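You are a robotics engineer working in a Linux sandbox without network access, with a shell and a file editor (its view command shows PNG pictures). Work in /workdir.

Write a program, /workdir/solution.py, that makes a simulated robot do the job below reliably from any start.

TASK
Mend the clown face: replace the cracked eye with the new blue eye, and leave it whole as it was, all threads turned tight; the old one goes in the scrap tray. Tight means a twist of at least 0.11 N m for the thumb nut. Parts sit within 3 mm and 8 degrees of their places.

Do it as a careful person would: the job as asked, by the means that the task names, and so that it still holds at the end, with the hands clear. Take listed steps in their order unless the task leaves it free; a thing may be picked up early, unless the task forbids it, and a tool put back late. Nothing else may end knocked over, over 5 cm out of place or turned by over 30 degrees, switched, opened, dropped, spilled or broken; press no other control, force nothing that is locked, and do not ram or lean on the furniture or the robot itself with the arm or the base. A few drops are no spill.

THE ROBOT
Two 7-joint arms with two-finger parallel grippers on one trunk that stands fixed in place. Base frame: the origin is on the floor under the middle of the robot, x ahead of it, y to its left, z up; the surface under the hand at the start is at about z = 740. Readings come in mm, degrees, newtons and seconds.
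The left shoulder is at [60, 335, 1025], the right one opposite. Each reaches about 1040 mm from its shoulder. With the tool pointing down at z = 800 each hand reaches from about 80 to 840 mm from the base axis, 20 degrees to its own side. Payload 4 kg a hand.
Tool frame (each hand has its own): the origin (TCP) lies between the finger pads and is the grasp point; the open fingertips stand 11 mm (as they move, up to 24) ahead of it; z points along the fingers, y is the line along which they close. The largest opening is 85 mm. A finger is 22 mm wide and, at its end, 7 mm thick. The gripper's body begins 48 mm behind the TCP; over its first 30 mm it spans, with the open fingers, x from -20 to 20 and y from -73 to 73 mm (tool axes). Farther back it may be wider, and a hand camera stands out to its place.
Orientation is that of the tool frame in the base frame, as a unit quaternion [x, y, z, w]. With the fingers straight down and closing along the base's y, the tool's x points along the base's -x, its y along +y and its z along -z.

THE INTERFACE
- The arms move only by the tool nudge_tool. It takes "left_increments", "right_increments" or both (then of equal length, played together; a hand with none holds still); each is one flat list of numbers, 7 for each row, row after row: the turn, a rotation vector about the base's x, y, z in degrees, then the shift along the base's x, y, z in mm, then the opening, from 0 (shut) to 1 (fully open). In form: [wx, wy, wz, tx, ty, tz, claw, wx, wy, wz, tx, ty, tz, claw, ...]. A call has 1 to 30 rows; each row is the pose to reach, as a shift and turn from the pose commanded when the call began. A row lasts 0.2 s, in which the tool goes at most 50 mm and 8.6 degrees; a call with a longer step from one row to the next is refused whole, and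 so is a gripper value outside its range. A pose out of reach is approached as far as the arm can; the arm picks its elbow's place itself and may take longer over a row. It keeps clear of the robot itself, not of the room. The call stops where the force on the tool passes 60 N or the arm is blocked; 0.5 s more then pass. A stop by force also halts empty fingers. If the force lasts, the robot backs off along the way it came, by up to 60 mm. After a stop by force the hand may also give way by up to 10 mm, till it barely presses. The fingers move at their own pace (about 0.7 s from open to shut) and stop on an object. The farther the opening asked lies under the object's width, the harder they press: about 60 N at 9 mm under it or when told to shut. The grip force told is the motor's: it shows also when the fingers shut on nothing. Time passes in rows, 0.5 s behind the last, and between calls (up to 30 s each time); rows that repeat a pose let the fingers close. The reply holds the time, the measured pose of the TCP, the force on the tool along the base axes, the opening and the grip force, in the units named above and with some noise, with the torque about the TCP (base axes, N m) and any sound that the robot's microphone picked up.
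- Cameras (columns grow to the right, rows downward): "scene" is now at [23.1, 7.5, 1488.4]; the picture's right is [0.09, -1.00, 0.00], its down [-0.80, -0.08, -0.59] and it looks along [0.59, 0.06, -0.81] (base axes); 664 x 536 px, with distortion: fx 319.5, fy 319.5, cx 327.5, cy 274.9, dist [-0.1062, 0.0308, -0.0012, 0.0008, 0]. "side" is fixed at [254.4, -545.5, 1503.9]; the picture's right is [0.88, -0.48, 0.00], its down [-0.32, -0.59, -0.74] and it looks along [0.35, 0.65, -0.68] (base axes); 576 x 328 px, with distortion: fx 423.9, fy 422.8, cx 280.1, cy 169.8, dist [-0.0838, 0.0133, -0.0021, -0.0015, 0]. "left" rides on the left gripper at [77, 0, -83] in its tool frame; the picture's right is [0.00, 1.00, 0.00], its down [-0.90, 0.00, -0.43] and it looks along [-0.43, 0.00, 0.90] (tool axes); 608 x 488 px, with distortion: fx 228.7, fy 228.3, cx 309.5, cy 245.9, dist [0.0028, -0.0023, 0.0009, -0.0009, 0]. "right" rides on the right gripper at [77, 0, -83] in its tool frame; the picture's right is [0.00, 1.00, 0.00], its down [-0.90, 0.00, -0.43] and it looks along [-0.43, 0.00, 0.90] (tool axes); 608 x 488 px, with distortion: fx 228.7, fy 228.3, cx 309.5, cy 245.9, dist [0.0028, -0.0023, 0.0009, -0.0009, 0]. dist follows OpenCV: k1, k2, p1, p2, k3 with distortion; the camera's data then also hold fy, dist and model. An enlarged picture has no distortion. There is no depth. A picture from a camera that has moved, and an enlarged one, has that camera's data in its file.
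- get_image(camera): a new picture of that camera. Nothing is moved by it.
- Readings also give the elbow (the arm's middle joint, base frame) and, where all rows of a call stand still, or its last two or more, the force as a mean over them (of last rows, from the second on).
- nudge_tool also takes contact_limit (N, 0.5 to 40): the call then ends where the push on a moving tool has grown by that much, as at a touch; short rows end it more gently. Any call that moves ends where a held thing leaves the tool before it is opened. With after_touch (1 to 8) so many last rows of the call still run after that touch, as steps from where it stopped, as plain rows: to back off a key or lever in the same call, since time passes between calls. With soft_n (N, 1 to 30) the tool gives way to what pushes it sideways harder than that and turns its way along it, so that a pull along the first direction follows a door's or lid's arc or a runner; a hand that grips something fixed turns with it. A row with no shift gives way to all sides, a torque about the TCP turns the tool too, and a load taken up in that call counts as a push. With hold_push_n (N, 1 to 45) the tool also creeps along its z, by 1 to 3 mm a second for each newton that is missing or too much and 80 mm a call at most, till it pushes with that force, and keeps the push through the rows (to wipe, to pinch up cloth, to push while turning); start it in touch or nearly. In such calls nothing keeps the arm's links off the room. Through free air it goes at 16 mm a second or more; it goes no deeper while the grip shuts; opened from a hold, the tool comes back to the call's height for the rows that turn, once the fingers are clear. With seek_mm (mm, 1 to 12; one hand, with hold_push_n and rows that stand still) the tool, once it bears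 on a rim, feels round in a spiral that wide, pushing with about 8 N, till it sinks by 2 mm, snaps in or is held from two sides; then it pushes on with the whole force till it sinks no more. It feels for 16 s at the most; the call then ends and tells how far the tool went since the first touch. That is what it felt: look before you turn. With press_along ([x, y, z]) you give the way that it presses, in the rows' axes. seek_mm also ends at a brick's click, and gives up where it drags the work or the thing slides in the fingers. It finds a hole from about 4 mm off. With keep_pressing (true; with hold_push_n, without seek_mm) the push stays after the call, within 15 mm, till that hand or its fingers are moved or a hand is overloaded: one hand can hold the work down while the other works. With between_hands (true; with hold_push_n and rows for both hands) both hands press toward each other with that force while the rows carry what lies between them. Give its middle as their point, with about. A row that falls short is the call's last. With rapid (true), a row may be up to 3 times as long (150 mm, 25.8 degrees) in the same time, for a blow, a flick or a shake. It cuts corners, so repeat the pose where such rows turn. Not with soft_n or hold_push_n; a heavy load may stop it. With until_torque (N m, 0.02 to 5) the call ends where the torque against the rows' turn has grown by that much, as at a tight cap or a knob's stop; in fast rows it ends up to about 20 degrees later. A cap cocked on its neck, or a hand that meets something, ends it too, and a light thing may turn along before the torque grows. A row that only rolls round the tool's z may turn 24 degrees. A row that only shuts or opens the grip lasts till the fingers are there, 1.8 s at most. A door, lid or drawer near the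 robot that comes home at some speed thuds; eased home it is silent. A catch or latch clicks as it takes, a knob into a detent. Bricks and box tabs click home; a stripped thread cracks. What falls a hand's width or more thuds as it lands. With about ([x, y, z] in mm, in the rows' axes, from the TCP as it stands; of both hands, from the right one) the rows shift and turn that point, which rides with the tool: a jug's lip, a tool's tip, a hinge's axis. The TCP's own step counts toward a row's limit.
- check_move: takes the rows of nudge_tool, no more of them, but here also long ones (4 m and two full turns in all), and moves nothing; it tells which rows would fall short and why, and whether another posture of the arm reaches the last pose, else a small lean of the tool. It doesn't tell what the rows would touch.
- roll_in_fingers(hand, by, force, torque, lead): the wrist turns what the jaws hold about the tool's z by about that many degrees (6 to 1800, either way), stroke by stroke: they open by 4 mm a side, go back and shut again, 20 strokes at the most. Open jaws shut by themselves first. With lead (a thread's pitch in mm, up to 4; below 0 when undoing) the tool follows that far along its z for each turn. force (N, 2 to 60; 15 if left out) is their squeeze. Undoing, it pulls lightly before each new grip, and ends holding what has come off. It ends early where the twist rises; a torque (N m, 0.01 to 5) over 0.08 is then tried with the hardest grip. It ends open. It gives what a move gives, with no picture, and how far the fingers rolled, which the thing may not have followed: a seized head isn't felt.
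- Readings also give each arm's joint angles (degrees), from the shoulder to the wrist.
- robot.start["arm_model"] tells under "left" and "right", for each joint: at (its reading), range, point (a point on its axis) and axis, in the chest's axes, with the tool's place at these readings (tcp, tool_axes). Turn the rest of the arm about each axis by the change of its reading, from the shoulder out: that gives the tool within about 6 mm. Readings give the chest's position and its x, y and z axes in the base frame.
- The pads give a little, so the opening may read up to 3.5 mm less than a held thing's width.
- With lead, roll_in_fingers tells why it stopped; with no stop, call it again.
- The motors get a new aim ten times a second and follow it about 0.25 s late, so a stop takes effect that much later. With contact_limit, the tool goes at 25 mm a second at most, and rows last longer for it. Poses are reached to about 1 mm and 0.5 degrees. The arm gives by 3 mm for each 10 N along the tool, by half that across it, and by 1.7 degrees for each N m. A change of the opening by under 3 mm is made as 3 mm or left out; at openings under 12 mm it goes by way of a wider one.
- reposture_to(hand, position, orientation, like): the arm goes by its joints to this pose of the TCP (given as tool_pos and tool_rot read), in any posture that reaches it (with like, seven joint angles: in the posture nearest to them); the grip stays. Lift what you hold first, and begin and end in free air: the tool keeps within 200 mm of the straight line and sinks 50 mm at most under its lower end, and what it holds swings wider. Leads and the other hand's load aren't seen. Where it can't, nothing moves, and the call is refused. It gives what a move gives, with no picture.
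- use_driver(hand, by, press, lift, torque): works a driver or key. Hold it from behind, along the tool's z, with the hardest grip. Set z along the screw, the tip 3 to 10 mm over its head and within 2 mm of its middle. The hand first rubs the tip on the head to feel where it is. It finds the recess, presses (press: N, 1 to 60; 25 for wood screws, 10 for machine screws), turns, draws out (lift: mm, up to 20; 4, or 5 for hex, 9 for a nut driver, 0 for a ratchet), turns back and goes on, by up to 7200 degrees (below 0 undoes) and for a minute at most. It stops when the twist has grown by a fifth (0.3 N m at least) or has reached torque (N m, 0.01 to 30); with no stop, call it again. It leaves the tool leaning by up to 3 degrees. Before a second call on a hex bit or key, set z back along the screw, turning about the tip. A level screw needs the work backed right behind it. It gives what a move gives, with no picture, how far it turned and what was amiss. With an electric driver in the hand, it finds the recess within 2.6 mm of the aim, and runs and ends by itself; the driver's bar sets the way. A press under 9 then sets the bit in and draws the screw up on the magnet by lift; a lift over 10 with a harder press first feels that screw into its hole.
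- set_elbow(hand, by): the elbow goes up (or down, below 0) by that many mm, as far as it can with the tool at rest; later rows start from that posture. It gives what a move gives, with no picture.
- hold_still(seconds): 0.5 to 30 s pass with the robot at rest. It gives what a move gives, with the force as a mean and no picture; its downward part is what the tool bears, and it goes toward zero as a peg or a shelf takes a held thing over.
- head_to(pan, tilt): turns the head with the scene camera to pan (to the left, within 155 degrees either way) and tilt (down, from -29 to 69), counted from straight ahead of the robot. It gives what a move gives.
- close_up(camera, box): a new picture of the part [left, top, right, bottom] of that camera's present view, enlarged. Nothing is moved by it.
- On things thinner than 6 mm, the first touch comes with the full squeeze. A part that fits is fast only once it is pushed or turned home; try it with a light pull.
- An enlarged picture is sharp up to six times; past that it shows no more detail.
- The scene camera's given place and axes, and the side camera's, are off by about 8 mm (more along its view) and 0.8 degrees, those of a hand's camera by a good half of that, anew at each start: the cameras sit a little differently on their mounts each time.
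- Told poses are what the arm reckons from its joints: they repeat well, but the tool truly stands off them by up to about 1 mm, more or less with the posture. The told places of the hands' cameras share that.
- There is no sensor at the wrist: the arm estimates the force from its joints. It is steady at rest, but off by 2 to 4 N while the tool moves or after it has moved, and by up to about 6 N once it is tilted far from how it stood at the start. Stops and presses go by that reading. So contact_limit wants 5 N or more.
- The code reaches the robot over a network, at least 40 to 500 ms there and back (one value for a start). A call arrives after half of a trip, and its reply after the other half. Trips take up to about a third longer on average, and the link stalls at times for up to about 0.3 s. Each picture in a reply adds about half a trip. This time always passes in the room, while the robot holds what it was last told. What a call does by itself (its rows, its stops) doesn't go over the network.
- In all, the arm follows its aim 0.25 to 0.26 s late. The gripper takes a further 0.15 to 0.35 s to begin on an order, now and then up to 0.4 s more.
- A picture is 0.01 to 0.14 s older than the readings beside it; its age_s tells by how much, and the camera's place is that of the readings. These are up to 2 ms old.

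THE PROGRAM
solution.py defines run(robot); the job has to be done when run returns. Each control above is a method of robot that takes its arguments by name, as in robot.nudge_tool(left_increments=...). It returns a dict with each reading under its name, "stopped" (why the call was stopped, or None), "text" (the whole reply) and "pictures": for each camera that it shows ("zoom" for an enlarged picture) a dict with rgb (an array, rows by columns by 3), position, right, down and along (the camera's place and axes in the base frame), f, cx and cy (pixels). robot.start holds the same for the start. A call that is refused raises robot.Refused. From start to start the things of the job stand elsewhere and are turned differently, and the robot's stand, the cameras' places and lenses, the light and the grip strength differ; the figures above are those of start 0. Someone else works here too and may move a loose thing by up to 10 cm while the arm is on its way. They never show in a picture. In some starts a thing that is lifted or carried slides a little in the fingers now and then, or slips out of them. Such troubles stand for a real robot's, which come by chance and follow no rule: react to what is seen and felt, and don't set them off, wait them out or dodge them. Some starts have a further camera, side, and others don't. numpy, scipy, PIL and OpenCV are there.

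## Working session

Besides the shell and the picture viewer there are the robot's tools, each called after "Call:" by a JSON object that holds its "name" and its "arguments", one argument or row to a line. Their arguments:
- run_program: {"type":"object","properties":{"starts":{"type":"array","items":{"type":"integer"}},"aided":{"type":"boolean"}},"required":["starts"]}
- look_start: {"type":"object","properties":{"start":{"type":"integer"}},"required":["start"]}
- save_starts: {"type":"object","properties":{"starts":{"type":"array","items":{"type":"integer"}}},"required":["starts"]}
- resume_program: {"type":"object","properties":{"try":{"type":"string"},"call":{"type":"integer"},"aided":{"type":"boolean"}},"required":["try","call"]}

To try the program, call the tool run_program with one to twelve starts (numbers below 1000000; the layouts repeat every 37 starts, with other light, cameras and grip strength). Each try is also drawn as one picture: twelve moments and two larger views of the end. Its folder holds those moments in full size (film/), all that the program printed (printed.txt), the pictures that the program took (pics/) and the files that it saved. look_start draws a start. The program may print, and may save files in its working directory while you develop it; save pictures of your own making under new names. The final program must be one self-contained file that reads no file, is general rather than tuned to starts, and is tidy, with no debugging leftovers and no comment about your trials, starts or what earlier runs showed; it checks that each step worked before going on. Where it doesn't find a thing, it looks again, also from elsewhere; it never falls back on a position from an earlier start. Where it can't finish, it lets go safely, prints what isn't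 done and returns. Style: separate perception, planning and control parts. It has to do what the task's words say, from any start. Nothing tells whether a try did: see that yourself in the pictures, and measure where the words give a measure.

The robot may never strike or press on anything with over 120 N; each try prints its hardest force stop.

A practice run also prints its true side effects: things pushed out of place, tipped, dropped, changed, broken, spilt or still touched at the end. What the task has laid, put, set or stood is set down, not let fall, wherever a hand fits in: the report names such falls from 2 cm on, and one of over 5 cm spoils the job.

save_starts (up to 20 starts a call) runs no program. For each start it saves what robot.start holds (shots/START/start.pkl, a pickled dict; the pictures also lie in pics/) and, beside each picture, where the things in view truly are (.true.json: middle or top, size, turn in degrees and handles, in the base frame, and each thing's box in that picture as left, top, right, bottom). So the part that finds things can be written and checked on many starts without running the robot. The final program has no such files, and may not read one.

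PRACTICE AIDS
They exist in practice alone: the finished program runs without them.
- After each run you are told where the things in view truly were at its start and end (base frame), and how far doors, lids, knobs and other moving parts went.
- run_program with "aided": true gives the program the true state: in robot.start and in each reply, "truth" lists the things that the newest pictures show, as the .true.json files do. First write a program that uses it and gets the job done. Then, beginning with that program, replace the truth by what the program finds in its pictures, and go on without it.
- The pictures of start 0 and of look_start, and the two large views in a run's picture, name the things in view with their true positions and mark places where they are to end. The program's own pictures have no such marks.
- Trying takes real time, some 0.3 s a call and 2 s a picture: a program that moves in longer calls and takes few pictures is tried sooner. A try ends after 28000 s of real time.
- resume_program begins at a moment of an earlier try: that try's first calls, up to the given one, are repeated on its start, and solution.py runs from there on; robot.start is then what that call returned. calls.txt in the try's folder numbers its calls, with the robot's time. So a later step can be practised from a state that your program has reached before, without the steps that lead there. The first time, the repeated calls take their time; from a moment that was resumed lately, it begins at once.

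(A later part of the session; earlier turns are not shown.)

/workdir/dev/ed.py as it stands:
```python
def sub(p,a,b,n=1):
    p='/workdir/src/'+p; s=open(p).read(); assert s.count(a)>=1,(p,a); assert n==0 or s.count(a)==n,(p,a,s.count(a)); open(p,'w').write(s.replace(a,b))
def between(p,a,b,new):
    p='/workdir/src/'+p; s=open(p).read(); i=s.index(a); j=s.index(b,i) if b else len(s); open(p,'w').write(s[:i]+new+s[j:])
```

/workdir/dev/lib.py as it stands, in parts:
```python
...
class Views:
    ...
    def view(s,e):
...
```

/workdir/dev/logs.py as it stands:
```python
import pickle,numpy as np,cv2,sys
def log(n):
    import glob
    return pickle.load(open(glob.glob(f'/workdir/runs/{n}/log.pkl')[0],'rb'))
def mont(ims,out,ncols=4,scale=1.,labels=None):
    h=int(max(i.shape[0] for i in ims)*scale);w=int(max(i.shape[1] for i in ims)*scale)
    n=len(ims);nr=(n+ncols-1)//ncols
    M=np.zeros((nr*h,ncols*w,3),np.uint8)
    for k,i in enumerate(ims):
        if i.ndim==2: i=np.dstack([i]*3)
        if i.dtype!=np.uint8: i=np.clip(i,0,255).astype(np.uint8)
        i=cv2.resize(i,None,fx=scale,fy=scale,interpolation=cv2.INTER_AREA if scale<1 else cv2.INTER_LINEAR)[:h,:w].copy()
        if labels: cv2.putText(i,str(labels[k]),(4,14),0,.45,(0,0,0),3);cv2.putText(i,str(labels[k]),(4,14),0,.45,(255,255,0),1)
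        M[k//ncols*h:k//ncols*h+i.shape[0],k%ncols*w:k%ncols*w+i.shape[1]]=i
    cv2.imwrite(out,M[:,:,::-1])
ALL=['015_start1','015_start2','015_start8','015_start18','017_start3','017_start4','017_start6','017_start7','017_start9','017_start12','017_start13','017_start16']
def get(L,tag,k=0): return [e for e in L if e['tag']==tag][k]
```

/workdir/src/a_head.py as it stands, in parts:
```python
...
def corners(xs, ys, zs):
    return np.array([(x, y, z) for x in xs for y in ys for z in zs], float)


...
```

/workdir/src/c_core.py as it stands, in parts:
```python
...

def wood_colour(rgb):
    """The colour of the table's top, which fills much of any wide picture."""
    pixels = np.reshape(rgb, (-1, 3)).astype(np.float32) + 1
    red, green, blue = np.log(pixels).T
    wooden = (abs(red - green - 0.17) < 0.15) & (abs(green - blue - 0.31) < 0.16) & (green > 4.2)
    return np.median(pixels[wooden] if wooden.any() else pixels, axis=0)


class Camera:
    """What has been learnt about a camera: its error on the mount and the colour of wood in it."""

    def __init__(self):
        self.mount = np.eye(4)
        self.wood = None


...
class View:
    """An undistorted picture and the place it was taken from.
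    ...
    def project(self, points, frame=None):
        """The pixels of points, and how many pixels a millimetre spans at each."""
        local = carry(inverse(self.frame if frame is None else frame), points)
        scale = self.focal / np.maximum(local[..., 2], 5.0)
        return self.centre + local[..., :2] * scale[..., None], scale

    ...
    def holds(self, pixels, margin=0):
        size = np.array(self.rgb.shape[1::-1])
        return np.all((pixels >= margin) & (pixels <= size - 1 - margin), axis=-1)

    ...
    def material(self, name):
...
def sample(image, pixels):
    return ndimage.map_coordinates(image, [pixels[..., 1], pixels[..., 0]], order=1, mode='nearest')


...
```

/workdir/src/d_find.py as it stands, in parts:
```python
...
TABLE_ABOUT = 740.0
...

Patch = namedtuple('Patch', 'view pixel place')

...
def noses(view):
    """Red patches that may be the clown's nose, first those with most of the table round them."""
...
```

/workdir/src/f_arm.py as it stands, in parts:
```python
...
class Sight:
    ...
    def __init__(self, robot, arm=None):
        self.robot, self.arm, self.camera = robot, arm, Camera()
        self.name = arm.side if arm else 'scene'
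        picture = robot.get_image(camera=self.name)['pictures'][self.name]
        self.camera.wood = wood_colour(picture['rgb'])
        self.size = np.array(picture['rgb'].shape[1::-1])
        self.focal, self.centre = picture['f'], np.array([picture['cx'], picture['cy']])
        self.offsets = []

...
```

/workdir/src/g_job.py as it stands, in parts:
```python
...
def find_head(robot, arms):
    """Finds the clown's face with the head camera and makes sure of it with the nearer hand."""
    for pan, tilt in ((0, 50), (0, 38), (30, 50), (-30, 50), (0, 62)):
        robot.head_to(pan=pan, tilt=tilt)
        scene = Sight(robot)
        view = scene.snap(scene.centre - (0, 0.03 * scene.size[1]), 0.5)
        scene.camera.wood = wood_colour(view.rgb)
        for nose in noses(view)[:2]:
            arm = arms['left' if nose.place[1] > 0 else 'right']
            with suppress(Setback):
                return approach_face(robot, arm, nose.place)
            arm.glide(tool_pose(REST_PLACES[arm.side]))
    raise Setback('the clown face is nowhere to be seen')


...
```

View /tmp/m.png

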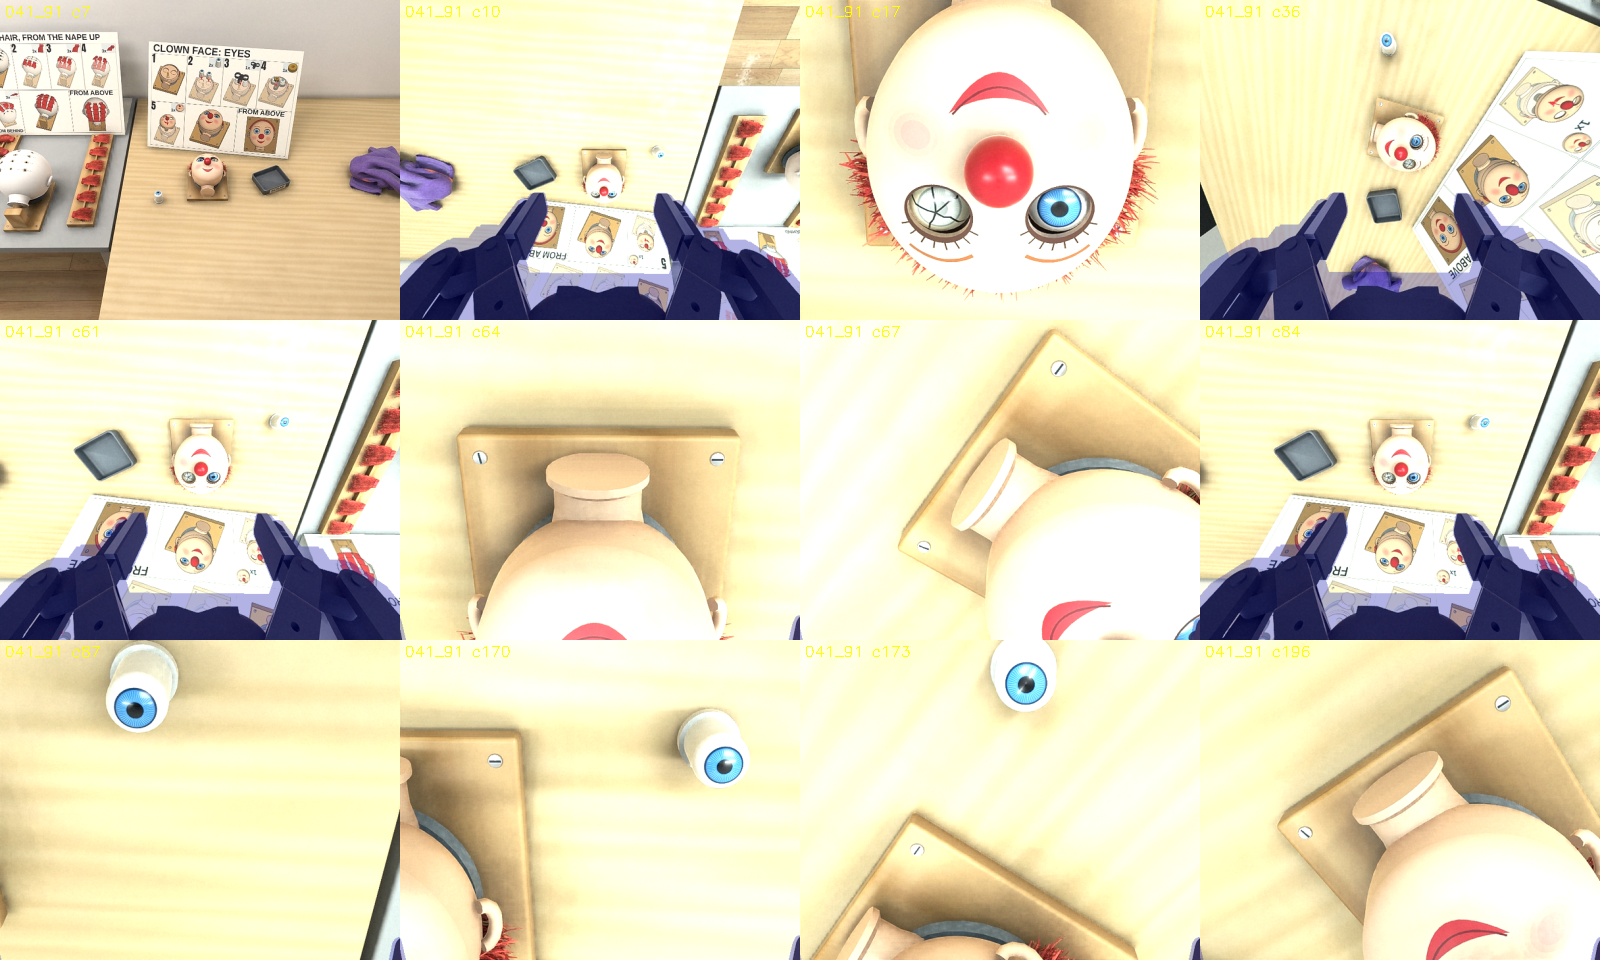

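```bash
cd /workdir && ls runs/041_start91/pics | head -8; python3 - <<'E'
exec(open('/workdir/dev/lib.py').read())
import glob
for d in sorted(glob.glob('runs/041_*')+glob.glob('runs/037_*')):
    V=Views(d.split('/')[1])
    ws=[e for e in V.L if e['tool'] is not None]
    v=V.view(ws[0]); 
    others=[V.view(e) for e in ws if e['pic']['f']<400][:6]
    print(d, ws[0]['wood'], [wood_colour(o.rgb).round() for o in others[:4]])
E
```

```text
000_left.json
000_left.png
000_right.json
000_right.png
000_scene.json
000_scene.png
000_side.json
000_side.png
runs/037_start37 [200. 164. 119.] [array([213., 174., 126.], dtype=float32), array([193., 157., 114.], dtype=float32), array([209., 170., 124.], dtype=float32), array([193., 157., 114.], dtype=float32)]
runs/037_start38 [196. 168. 127.] [array([200., 171., 129.], dtype=float32), array([189., 161., 122.], dtype=float32), array([208., 178., 135.], dtype=float32), array([190., 162., 123.], dtype=float32)]
runs/037_start40 [221. 181. 129.] [array([230., 189., 134.], dtype=float32), array([236., 194., 138.], dtype=float32), array([236., 194., 137.], dtype=float32), array([215., 175., 124.], dtype=float32)]
runs/037_start42 [185. 156. 112.] [array([179., 152., 108.], dtype=float32), array([170., 144., 103.], dtype=float32), array([183., 155., 111.], dtype=float32), array([197., 166., 120.], dtype=float32)]
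runs/037_start44 [202. 170. 120.] [array([212., 178., 125.], dtype=float32), array([181., 152., 106.], dtype=float32), array([208., 174., 123.], dtype=float32), array([204., 170., 120.], dtype=float32)]
runs/037_start46 [194. 161. 119.] [array([199., 165., 122.], dtype=float32), array([186., 154., 115.], dtype=float32), array([189., 157., 116.], dtype=float32), array([192., 158., 118.], dtype=float32)]
runs/037_start48 [228. 197. 147.] [array([195., 168., 125.], dtype=float32), array([208., 178., 133.], dtype=float32), array([199., 171., 127.], dtype=float32), array([212., 182., 136.], dtype=float32)]
runs/037_start50 [210. 165. 122.] [array([211., 167., 123.], dtype=float32), array([223., 176., 130.], dtype=float32), array([214., 169., 124.], dtype=float32), array([230., 181., 135.], dtype=float32)]
runs/037_start53 [178. 173. 139.] [array([187., 182., 147.], dtype=float32), array([192., 186., 151.], dtype=float32), array([184., 179., 145.], dtype=float32), array([171., 166., 134.], dtype=float32)]
runs/037_start54 [228. 182. 131.] [array([234., 187., 135.], dtype=float32), array([224., 179., 129.], dtype=float32), array([231., 184., 132.], dtype=float32), array([203., 161., 115.], dtype=float32)]
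runs/037_start55 [203. 182. 136.] [array([207., 186., 138.], dtype=float32), array([205., 184., 137.], dtype=float32), array([228., 205., 153.], dtype=float32), array([218., 196., 147.], dtype=float32)]
runs/037_start56 [206. 175. 125.] [array([194., 164., 117.], dtype=float32), array([202., 172., 123.], dtype=float32), array([142., 115.,  82.], dtype=float32), array([152., 123.,  89.], dtype=float32)]
runs/041_start56 [198. 168. 121.] [array([212., 181., 129.], dtype=float32), array([193., 164., 117.], dtype=float32), array([205., 174., 124.], dtype=float32), array([201., 170., 121.], dtype=float32)]
runs/041_start76 [155. 127.  89.] [array([152., 125.,  87.], dtype=float32), array([154., 128.,  89.], dtype=float32), array([146., 120.,  83.], dtype=float32), array([155., 128.,  90.], dtype=float32)]
runs/041_start78 [165. 156. 126.] [array([176., 167., 135.], dtype=float32), array([180., 171., 138.], dtype=float32), array([175., 166., 134.], dtype=float32), array([148., 140., 113.], dtype=float32)]
runs/041_start80 [222. 202. 159.] [array([207., 189., 148.], dtype=float32), array([218., 199., 156.], dtype=float32), array([219., 200., 156.], dtype=float32), array([228., 207., 162.], dtype=float32)]
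runs/041_start82 [201. 173. 129.] [array([217., 187., 140.], dtype=float32), array([225., 193., 144.], dtype=float32), array([214., 183., 137.], dtype=float32), array([212., 182., 135.], dtype=float32)]
runs/041_start84 [195. 163. 122.] [array([197., 163., 123.], dtype=float32), array([182., 151., 114.], dtype=float32), array([174., 145., 109.], dtype=float32), array([208., 174., 131.], dtype=float32)]
runs/041_start86 [179. 159. 125.] [array([163., 144., 114.], dtype=float32), array([175., 155., 122.], dtype=float32), array([164., 145., 115.], dtype=float32), array([160., 140., 111.], dtype=float32)]
runs/041_start88 [146. 121.  92.] [array([137., 114.,  87.], dtype=float32), array([125., 103.,  78.], dtype=float32), array([146., 122.,  94.], dtype=float32), array([164., 137., 106.], dtype=float32)]
runs/041_start89 [228. 204. 152.] [array([214., 191., 143.], dtype=float32), array([209., 187., 139.], dtype=float32), array([215., 192., 144.], dtype=float32), array([199., 177., 133.], dtype=float32)]
runs/041_start90 [203. 175. 124.] [array([208., 180., 127.], dtype=float32), array([185., 160., 113.], dtype=float32), array([186., 160., 113.], dtype=float32), array([176., 152., 107.], dtype=float32)]
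runs/041_start91 [133. 127. 105.] [array([145., 139., 114.], dtype=float32), array([148., 140., 111.], dtype=float32), array([142., 133., 104.], dtype=float32), array([134., 127.,  94.], dtype=float32)]
runs/041_start92 [178. 152. 114.] [array([162., 138., 103.], dtype=float32), array([183., 156., 117.], dtype=float32), array([173., 148., 111.], dtype=float32), array([177., 151., 113.], dtype=float32)]
```

```bash
cd /workdir && ls runs/041_start91/pics | sed -n 9,20p; python3 - <<'E'
import cv2,glob,numpy as np
fs=sorted(glob.glob('runs/041_start91/pics/*.png'))
print(fs[:14])
ims=[cv2.resize(cv2.imread(f),(400,320),interpolation=cv2.INTER_AREA) for f in fs[:12]]
cv2.imwrite('/tmp/m.png',np.vstack([np.hstack(ims[i:i+4]) for i in range(0,len(ims),4)]))
E
```

```text
007_scene.json
007_scene.png
008_zoom.json
008_zoom.png
010_right.json
010_right.png
011_zoom.json
011_zoom.png
012_zoom.json
012_zoom.png
015_zoom.json
015_zoom.png
['runs/041_start91/pics/000_left.png', 'runs/041_start91/pics/000_right.png', 'runs/041_start91/pics/000_scene.png', 'runs/041_start91/pics/000_side.png', 'runs/041_start91/pics/007_scene.png', 'runs/041_start91/pics/008_zoom.png', 'runs/041_start91/pics/010_right.png', 'runs/041_start91/pics/011_zoom.png', 'runs/041_start91/pics/012_zoom.png', 'runs/041_start91/pics/015_zoom.png', 'runs/041_start91/pics/016_zoom.png', 'runs/041_start91/pics/019_zoom.png', 'runs/041_start91/pics/020_zoom.png', 'runs/041_start91/pics/024_zoom.png']
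```

View /tmp/m.png

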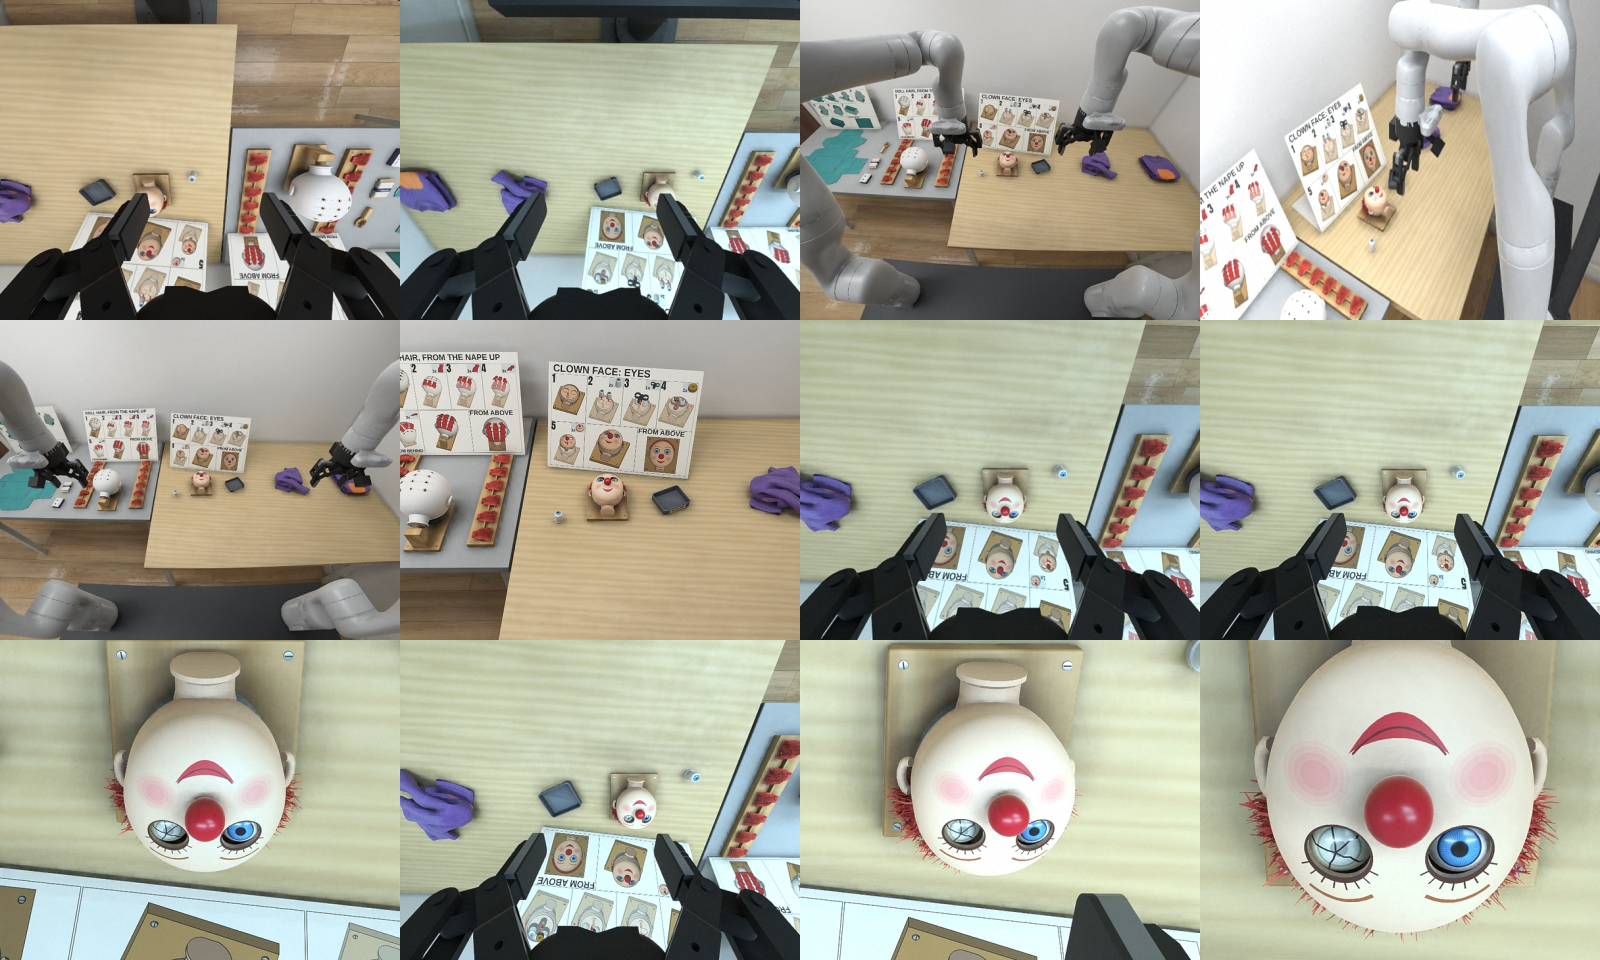

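```bash
cd /workdir && cat > /tmp/wood.py <<'E'
exec(open('/workdir/dev/lib.py').read())
import json,re
def load(f):
    j=json.load(open(f[:-4]+'.json')); j['rgb']=cv2.imread(f)[...,::-1]; return j
def new(view):
    pixels = view.project(corners(range(350, 550, 5), range(-150, 100, 5), [TABLE_ABOUT]))[0]
    columns, rows = pixels[view.holds(pixels)].astype(int).T
    view.camera.wood = first = np.median(view.rgb[rows, columns], axis=0)
    return first, np.median(view.rgb[view.material('wood') > 0.5], axis=0), len(rows)
seen=set(); out=[]
for d in sorted(glob.glob('runs/0[2-4]*'),reverse=True):
    s=d.split('start')[1]
    if s in seen: continue
    fs=[f for f in sorted(glob.glob(d+'/pics/0[01]*.png')) if not '/000_' in f and 'zoom' not in f]
    if len(fs)<2: continue
    seen.add(s)
    row=[]
    for f in fs[:2]:
        p=load(f); a,b,n=new(View(p,Camera())); o=wood_colour(p['rgb'])
        ch=lambda c:np.array([np.log(c[0]/c[1]),np.log(c[1]/c[2])])
        row.append(f'{f[-9:-4]} n{n} old{o.round()} first{a} second{b} ch{ch(b)}')
    print(s,*row)
E
python3 /tmp/wood.py
```

```text
92 scene n2000 old[164. 133.  97.] first[179. 146. 108.] second[163. 132.  96.] ch[0.21 0.32] _left n1500 old[178. 152. 114.] first[179.  153.  113.5] second[177. 151. 113.] ch[0.16 0.29]
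91 scene n2000 old[169. 149. 114.] first[201. 179. 141.] second[172. 151. 117.] ch[0.13 0.26] right n2000 old[133. 127. 105.] first[189. 198. 173.] second[185. 193. 166.] ch[-0.04  0.15]
90 scene n2000 old[160. 138.  97.] first[189. 164. 116.] second[161. 138.  96.] ch[0.15 0.36] right n2000 old[203. 175. 124.] first[200. 174. 124.] second[202. 175. 123.] ch[0.14 0.35]
89 scene n2000 old[193. 172. 128.] first[215. 193. 146.] second[195. 173. 129.] ch[0.12 0.29] _left n2000 old[228. 204. 152.] first[234. 210. 159.] second[227. 203. 152.] ch[0.11 0.29]
88 scene n2000 old[185. 159. 121.] first[205. 178. 139.] second[185. 160. 121.] ch[0.15 0.28] _left n1930 old[146. 121.  92.] first[152. 127.  98.] second[144. 120.  91.] ch[0.18 0.28]
86 scene n2000 old[152. 131. 101.] first[168. 146. 115.] second[151. 130. 100.] ch[0.15 0.26] _left n2000 old[179. 159. 125.] first[180. 160. 128.] second[178. 158. 125.] ch[0.12 0.23]
84 scene n2000 old[201. 164. 120.] first[232. 192. 144.] second[204. 166. 122.] ch[0.21 0.31] right n2000 old[195. 163. 122.] first[196. 164. 125.] second[195. 162. 122.] ch[0.19 0.28]
82 scene n2000 old[186. 160. 118.] first[214.  187.  141.5] second[190. 164. 120.] ch[0.15 0.31] right n2000 old[201. 173. 129.] first[203. 175. 133.] second[201. 173. 129.] ch[0.15 0.29]
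80 scene n2000 old[195. 176. 136.] first[225. 206. 163.] second[199. 180. 139.] ch[0.1  0.26] _left n2000 old[222. 202. 159.] first[225. 206. 163.] second[221. 202. 158.] ch[0.09 0.25]
78 scene n2000 old[166. 146. 110.] first[186. 164. 125.] second[166. 146. 110.] ch[0.13 0.28] _left n2000 old[165. 156. 126.] first[168. 160. 131.] second[164. 156. 126.] ch[0.05 0.21]
76 scene n2000 old[178. 147. 103.] first[208. 173. 124.] second[182. 149. 104.] ch[0.2  0.36] right n2000 old[155. 127.  89.] first[162. 135.  97.] second[154. 127.  88.] ch[0.19 0.37]
56 scene n2000 old[174. 152. 109.] first[209. 183. 136.] second[179. 156. 111.] ch[0.14 0.34] right n1950 old[198. 168. 121.] first[194. 166. 120.] second[198. 168. 120.] ch[0.16 0.34]
55 scene n2000 old[174. 153. 113.] first[195. 174. 131.] second[176. 155. 115.] ch[0.13 0.3 ] _left n1350 old[203. 182. 136.] first[204. 183. 134.] second[203. 182. 135.] ch[0.11 0.3 ]
54 scene n2000 old[196. 169. 127.] first[220. 194. 149.] second[199. 172. 130.] ch[0.15 0.28] right n2000 old[228. 182. 131.] first[232. 186. 136.] second[228. 181. 130.] ch[0.23 0.33]
53 scene n2000 old[190. 172. 135.] first[207. 189. 151.] second[191. 173. 136.] ch[0.1  0.24] right n2000 old[178. 173. 139.] first[176. 173. 144.] second[178. 175. 143.] ch[0.02 0.2 ]
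50 scene n2000 old[194. 162. 124.] first[232. 197. 154.] second[195. 163. 126.] ch[0.18 0.26] right n2000 old[210. 165. 122.] first[228. 182. 138.] second[209. 165. 121.] ch[0.24 0.31]
48 scene n2000 old[208. 174. 127.] first[230. 196. 146.] second[210. 176. 129.] ch[0.18 0.31] _left n2000 old[228. 197. 147.] first[227. 196. 146.] second[227. 196. 146.] ch[0.15 0.29]
46 scene n2000 old[168. 142. 102.] first[198. 167. 122.] second[168. 141. 101.] ch[0.18 0.33] right n2000 old[194. 161. 119.] first[206. 172. 131.] second[194. 160. 119.] ch[0.19 0.3 ]
44 scene n2000 old[196. 165. 116.] first[229. 191. 136.] second[205. 170. 116.] ch[0.19 0.38] _left n2000 old[202. 170. 120.] first[205. 173. 123.] second[202. 169. 119.] ch[0.18 0.35]
42 scene n2000 old[162. 140. 101.] first[188. 162. 119.] second[162. 139. 100.] ch[0.15 0.33] right n2000 old[185. 156. 112.] first[196. 167. 122.] second[185. 156. 111.] ch[0.17 0.34]
40 scene n2000 old[192. 167. 125.] first[213.  188.  144.5] second[195. 170. 128.] ch[0.14 0.28] right n2000 old[221. 181. 129.] first[213. 175. 125.] second[221. 181. 128.] ch[0.2  0.35]
38 scene n2000 old[172. 151. 112.] first[195. 173. 132.] second[174. 153. 113.] ch[0.13 0.3 ] _left n2000 old[196. 168. 127.] first[198. 170. 129.] second[195. 167. 126.] ch[0.16 0.28]
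37 scene n2000 old[194. 173. 132.] first[231. 209. 163.] second[195. 174. 133.] ch[0.11 0.27] right n2000 old[200. 164. 119.] first[211. 174. 129.] second[200. 163. 118.] ch[0.2  0.32]
9 scene n2000 old[204. 170. 124.] first[231. 194. 144.] second[206. 171. 125.] ch[0.19 0.31] right n2000 old[208. 183. 138.] first[216. 191. 147.] second[208. 183. 138.] ch[0.13 0.28]
8 scene n2000 old[184. 160. 115.] first[218. 192. 142.] second[187. 163. 117.] ch[0.14 0.33] right n2000 old[207. 175. 129.] first[214. 181. 135.] second[207. 175. 128.] ch[0.17 0.31]
6 scene n2000 old[174. 147. 103.] first[200. 171. 122.] second[176. 148. 103.] ch[0.17 0.36] _left n2000 old[183. 162. 116.] first[187. 167. 121.] second[183. 162. 116.] ch[0.12 0.33]
5 scene n2000 old[191. 170. 133.] first[223. 201. 159.] second[191. 171. 133.] ch[0.11 0.25] right n2000 old[191. 176. 142.] first[190. 176. 144.] second[190. 175. 141.] ch[0.08 0.22]
3 scene n2000 old[185. 153. 111.] first[215. 180. 133.] second[187. 156. 112.] ch[0.18 0.33] right n2000 old[212. 179. 131.] first[213.  181.5 134. ] second[212. 179. 131.] ch[0.17 0.31]
17 scene n2000 old[171. 154. 121.] first[197. 179. 145.] second[172. 155. 122.] ch[0.1  0.24] right n2000 old[194. 173. 136.] first[201. 180. 144.] second[193. 173. 136.] ch[0.11 0.24]
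15 scene n2000 old[177. 149. 104.] first[200. 166. 115.] second[180. 149. 101.] ch[0.19 0.39] _left n2000 old[167. 143.  99.] first[170. 146. 103.] second[166. 142.  99.] ch[0.16 0.36]
12 scene n2000 old[143. 121.  90.] first[159. 136. 103.] second[143. 121.  90.] ch[0.17 0.3 ] _left n2000 old[200. 173. 132.] first[201. 175. 133.] second[199. 173. 131.] ch[0.14 0.28]
11 scene n2000 old[197. 170. 129.] first[223. 194. 151.] second[201. 174. 132.] ch[0.14 0.28] _left n2000 old[197. 177. 137.] first[196. 176. 137.] second[196. 176. 136.] ch[0.11 0.26]
10 scene n2000 old[195. 163. 119.] first[213. 179. 133.] second[198. 165. 120.] ch[0.18 0.32] right n1096 old[182. 165. 130.] first[187. 170. 136.] second[182. 164. 129.] ch[0.1  0.24]
1 scene n2000 old[181. 159. 114.] first[202. 178. 131.] second[183. 161. 115.] ch[0.13 0.34] _left n2000 old[188. 154. 108.] first[192. 157. 111.] second[188. 153. 107.] ch[0.21 0.36]
0 scene n2000 old[211. 191. 147.] first[241. 220. 174.] second[211. 191. 147.] ch[0.1  0.26] right n2000 old[192. 154. 111.] first[205. 165. 122.] second[192. 153. 110.] ch[0.23 0.33]
7 scene n2000 old[176. 161. 126.] first[198. 183. 147.] second[177. 163. 128.] ch[0.08 0.24] _left n2000 old[200. 176. 135.] first[203. 180. 139.] second[199. 176. 135.] ch[0.12 0.27]
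4 scene n2000 old[179. 154. 116.] first[200. 174. 131.] second[179. 155. 116.] ch[0.14 0.29] _left n2000 old[183. 155. 115.] first[186. 159. 119.] second[183. 155. 115.] ch[0.17 0.3 ]
2 scene n2000 old[183. 155. 115.] first[215. 184. 141.] second[186. 158. 117.] ch[0.16 0.3 ] right n2000 old[228. 195. 148.] first[234. 201. 156.] second[228. 195. 147.] ch[0.16 0.28]
16 scene n2000 old[179. 149. 110.] first[203. 171. 129.] second[178. 149. 110.] ch[0.18 0.3 ] right n2000 old[171. 151. 116.] first[177. 157. 124.] second[170. 150. 116.] ch[0.13 0.26]
14 scene n2000 old[172. 143. 101.] first[192. 161. 115.] second[172. 143. 100.] ch[0.18 0.36] _left n2000 old[181. 154. 107.] first[184. 157. 111.] second[181. 153. 107.] ch[0.17 0.36]
13 scene n2000 old[153. 139. 108.] first[179. 164. 130.] second[153. 139. 109.] ch[0.1  0.24] right n2000 old[193. 164. 123.] first[197. 168. 130.] second[192. 163. 122.] ch[0.16 0.29]
18 scene n2000 old[187. 158. 114.] first[228. 195. 138.] second[207. 173. 118.] ch[0.18 0.38] _left n1350 old[215. 182. 126.] first[216. 182. 125.] second[215. 182. 125.] ch[0.17 0.38]
```

```bash
cd /workdir && python3 - <<'E'
exec(open('/workdir/dev/ed.py').read())
between('c_core.py', 'def wood_colour(rgb):', 'class Camera:', '')
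sub('d_find.py', '''Patch = namedtuple(''', '''def learn_wood(view):
    """Tells a view's camera the colour of wood, going by the table's top just before the robot."""
    pixels = view.project(corners(range(350, 550, 5), range(-150, 100, 5), [TABLE_ABOUT]))[0]
    view.camera.wood = [np.median(sample(layer, pixels)) for layer in np.moveaxis(view.rgb, -1, 0)]
    wooden = view.material('wood')
    view.camera.wood = np.median(view.rgb[wooden >= wooden.max() / 2], axis=0)


Patch = namedtuple(''')
sub('f_arm.py', '''        self.camera.wood = wood_colour(picture['rgb'])
''', '''        learn_wood(View(picture, self.camera))
''')
sub('g_job.py', '''        scene.camera.wood = wood_colour(view.rgb)
''', '')
E
sed -n 22,42p src/c_core.py; grep -n wood_colour src/*.py dev/*.py | head
cat > /tmp/w2.py <<'E'
exec(open('/workdir/dev/lib.py').read())
import json
def load(f):
    j=json.load(open(f[:-4]+'.json')); j['rgb']=cv2.imread(f)[...,::-1]; return j
seen=set()
for d in sorted(glob.glob('runs/0[2-4]*'),reverse=True):
    s=d.split('start')[1]
    if s in seen: continue
    fs=[f for f in sorted(glob.glob(d+'/pics/0[01]*.png')) if not '/000_' in f]
    if len(fs)<3 or 'scene' not in fs[0]: continue
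    seen.add(s)
    cam=Camera(); learn_wood(View(load(fs[0]),cam)); v=View(load(fs[1]),cam)
    c2=Camera(); learn_wood(View(load(fs[2]),c2))
    print(s,cam.wood,c2.wood,[(n.place.round()) for n in noses(v)])
E
python3 /tmp/w2.py
```

```text
    'shade': lambda red, yellow, light: -1.5 * light,
}


class Camera:
    """What has been learnt about a camera: its error on the mount and the colour of wood in it."""

    def __init__(self):
        self.mount = np.eye(4)
        self.wood = None


def told_pose(picture):
    axes = np.array([picture[name] for name in ('right', 'down', 'along')], float).T
    return pose(picture['position'], Rotation.from_matrix(axes).as_matrix())


class View:
    """An undistorted picture and the place it was taken from.

    A view from the hand also knows the tool's pose and the opening, and what the hand blocks.
92 [163. 132.  96.] [177. 151. 113.] [array([715., 108., 835.])]
91 [171. 151. 117.] [185. 193. 166.] [array([640., -19., 835.])]
90 [161. 139.  96.] [202. 175. 123.] [array([620., -63., 835.]), array([ 784., -114.,  835.])]
89 [195. 173. 129.] [227. 203. 152.] [array([608.,  57., 835.]), array([766., -27., 835.]), array([817., 365., 835.])]
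88 [185. 160. 121.] [144. 120.  91.] [array([451., 358., 835.]), array([611.,  94., 835.]), array([866.,  46., 835.]), array([820., 400., 835.])]
86 [151. 130. 100.] [178. 158. 125.] [array([644.,  96., 835.]), array([852., 393., 835.])]
84 [203. 166. 122.] [195. 162. 122.] [array([642., -20., 835.])]
82 [189. 164. 120.] [201. 173. 129.] [array([659., -28., 835.])]
80 [199. 180. 139.] [221. 202. 158.] [array([644.,  36., 835.])]
78 [166. 146. 110.] [164. 156. 126.] [array([593.,  39., 835.]), array([802.,  10., 835.])]
76 [182. 149. 104.] [154. 127.  88.] [array([650., -64., 835.]), array([490., 478., 835.])]
56 [179. 156. 111.] [198. 168. 120.] [array([666., -63., 835.]), array([501., 494., 835.])]
55 [177. 156. 115.] [203. 182. 135.] [array([728.,  93., 835.])]
54 [199. 172. 130.] [228. 181. 130.] [array([643., -15., 835.]), array([829., -26., 835.])]
53 [191. 173. 136.] [178. 175. 144.] [array([604., -57., 835.]), array([ 764., -107.,  835.])]
50 [195. 163. 126.] [209. 165. 121.] [array([ 659., -120.,  835.]), array([ 853., -105.,  835.])]
48 [210. 176. 129.] [227. 196. 146.] [array([651.,  43., 835.]), array([822.,  61., 835.])]
46 [168. 141. 101.] [194. 160. 119.] [array([590., -19., 835.]), array([ 673., -164.,  835.]), array([734., -20., 835.])]
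44 [205. 170. 116.] [202. 169. 119.] [array([654.,  33., 835.]), array([879.,  36., 835.])]
42 [162. 140. 100.] [185. 156. 111.] [array([607., -68., 835.]), array([789., -98., 835.])]
40 [195. 170. 128.] [221. 181. 128.] [array([656.,  -7., 835.]), array([876.,  31., 835.])]
38 [174. 153. 113.] [195. 167. 126.] [array([651.,  72., 835.]), array([860., 370., 835.])]
37 [195. 174. 133.] [200. 163. 118.] [array([576., -61., 835.])]
9 [206. 171. 125.] [208. 183. 138.] [array([610., -12., 835.]), array([756., -14., 835.])]
8 [187. 163. 117.] [207. 175. 128.] [array([655., -18., 835.]), array([889., -38., 835.])]
6 [176. 148. 103.] [183. 162. 116.] [array([632.,  55., 835.])]
5 [191. 171. 133.] [190. 175. 141.] [array([585., -73., 835.]), array([ 769., -102.,  835.])]
3 [187. 156. 112.] [212. 179. 131.] [array([661.,  -4., 835.]), array([884.,  32., 835.])]
17 [172. 155. 123.] [193. 173. 136.] [array([663., -15., 835.])]
15 [181. 149. 101.] [166. 142.  99.] [array([592.,  44., 835.]), array([750., -43., 835.])]
12 [143. 121.  90.] [199. 173. 131.] [array([658.,  76., 835.]), array([911.,  41., 835.]), array([862., 382., 835.])]
11 [201. 174. 132.] [196. 176. 136.] [array([647.,  32., 835.]), array([817.,  46., 835.])]
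10 [198. 165. 120.] [182. 164. 129.] [array([ 752., -245.,  835.]), array([638., -28., 835.]), array([ 853., -117.,  835.])]
1 [184. 161. 115.] [188. 153. 107.] [array([640.,  83., 835.]), array([890.,  75., 835.]), array([830., 381., 835.])]
0 [211. 191. 147.] [192. 153. 110.] [array([585., -81., 835.])]
7 [177. 163. 128.] [199. 176. 135.] [array([649.,  45., 835.]), array([814., -99., 835.]), array([875.,  49., 835.])]
4 [179. 155. 116.] [183. 154. 115.] [array([587.,  40., 835.]), array([ 683., -119.,  835.]), array([792.,  14., 835.])]
2 [186. 158. 117.] [228. 195. 147.] [array([653., -58., 835.])]
16 [178. 149. 110.] [170. 150. 116.] [array([589., -60., 835.])]
14 [172. 143. 100.] [181. 153. 107.] [array([600.,  81., 835.]), array([852.,  29., 835.])]
13 [153. 139. 109.] [193. 163. 122.] [array([ 636., -125.,  835.]), array([ 824., -111.,  835.])]
18 [207. 172. 118.] [215. 182. 125.] [array([726.,  92., 835.]), array([934., 401., 835.])]
```

```bash
cd /workdir && sed -i 's/print(s,cam.wood,c2.wood.*/print(s,[(n.place[:2].round(), round(share_of(v,"wood",np.vstack([arc(r,740,n.place,90,270,6) for r in (90,120,150)])),2), round(share_of(v,"skin",arc(25,820,n.place)),2)) for n in noses(v)])/' /tmp/w2.py && python3 /tmp/w2.py | sed 's/array//g'
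```

```text
92 [(([715., 108.]), 0.91, 0.69)]
91 [(([640., -19.]), 0.98, 0.76)]
90 [(([620., -63.]), 0.84, 0.63), (([ 784., -114.]), 0.52, 0.79)]
89 [(([608.,  57.]), 0.99, 0.74), (([766., -27.]), 0.61, 0.72), (([817., 365.]), 0.38, 0.6)]
88 [(([451., 358.]), 0.95, 0.29), (([611.,  94.]), 0.94, 0.73), (([866.,  46.]), 0.75, 0.76), (([820., 400.]), 0.44, 0.49)]
86 [(([644.,  96.]), 0.91, 0.71), (([852., 393.]), 0.36, 0.35)]
84 [(([642., -20.]), 0.87, 0.59)]
82 [(([659., -28.]), 0.97, 0.72)]
80 [(([644.,  36.]), 0.81, 0.71)]
78 [(([593.,  39.]), 0.88, 0.76), (([802.,  10.]), 0.6, 0.82)]
76 [(([650., -64.]), 1.0, 0.77), (([490., 478.]), 0.73, 0.19)]
56 [(([666., -63.]), 0.8, 0.7), (([501., 494.]), 0.62, 0.27)]
55 [(([728.,  93.]), 0.91, 0.66)]
54 [(([643., -15.]), 0.97, 0.7), (([829., -26.]), 0.6, 0.75)]
53 [(([604., -57.]), 0.84, 0.8), (([ 764., -107.]), 0.6, 0.75)]
50 [(([ 659., -120.]), 0.95, 0.62), (([ 853., -105.]), 0.6, 0.77)]
48 [(([651.,  43.]), 0.87, 0.55), (([822.,  61.]), 0.61, 0.76)]
46 [(([590., -19.]), 0.93, 0.75), (([ 673., -164.]), 0.69, 0.87), (([734., -20.]), 0.58, 0.76)]
44 [(([654.,  33.]), 1.0, 0.68), (([879.,  36.]), 0.63, 0.77)]
42 [(([607., -68.]), 0.89, 0.67), (([789., -98.]), 0.55, 0.78)]
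40 [(([656.,  -7.]), 0.86, 0.64), (([876.,  31.]), 0.64, 0.78)]
38 [(([651.,  72.]), 0.95, 0.72), (([860., 370.]), 0.35, 0.45)]
37 [(([576., -61.]), 0.91, 0.65)]
9 [(([610., -12.]), 0.92, 0.7), (([756., -14.]), 0.58, 0.74)]
8 [(([655., -18.]), 0.97, 0.71), (([889., -38.]), 0.66, 0.79)]
6 [(([632.,  55.]), 0.81, 0.71)]
5 [(([585., -73.]), 0.89, 0.78), (([ 769., -102.]), 0.62, 0.77)]
3 [(([661.,  -4.]), 0.86, 0.73), (([884.,  32.]), 0.64, 0.81)]
17 [(([663., -15.]), 0.95, 0.77)]
15 [(([592.,  44.]), 1.0, 0.74), (([750., -43.]), 0.56, 0.75)]
12 [(([658.,  76.]), 0.92, 0.7), (([911.,  41.]), 0.7, 0.77), (([862., 382.]), 0.41, 0.47)]
11 [(([647.,  32.]), 0.86, 0.68), (([817.,  46.]), 0.61, 0.79)]
10 [(([ 752., -245.]), 1.0, 0.82), (([638., -28.]), 0.87, 0.72), (([ 853., -117.]), 0.69, 0.76)]
1 [(([640.,  83.]), 0.94, 0.71), (([890.,  75.]), 0.73, 0.76), (([830., 381.]), 0.35, 0.46)]
0 [(([585., -81.]), 0.91, 0.58)]
7 [(([649.,  45.]), 1.0, 0.72), (([814., -99.]), 0.79, 0.82), (([875.,  49.]), 0.64, 0.78)]
4 [(([587.,  40.]), 0.87, 0.78), (([ 683., -119.]), 0.76, 0.84), (([792.,  14.]), 0.62, 0.76)]
2 [(([653., -58.]), 1.0, 0.77)]
16 [(([589., -60.]), 0.84, 0.78)]
14 [(([600.,  81.]), 0.94, 0.69), (([852.,  29.]), 0.75, 0.76)]
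13 [(([ 636., -125.]), 0.94, 0.74), (([ 824., -111.]), 0.61, 0.72)]
18 [(([726.,  92.]), 0.91, 0.5), (([934., 401.]), 0.35, 0.54)]
```

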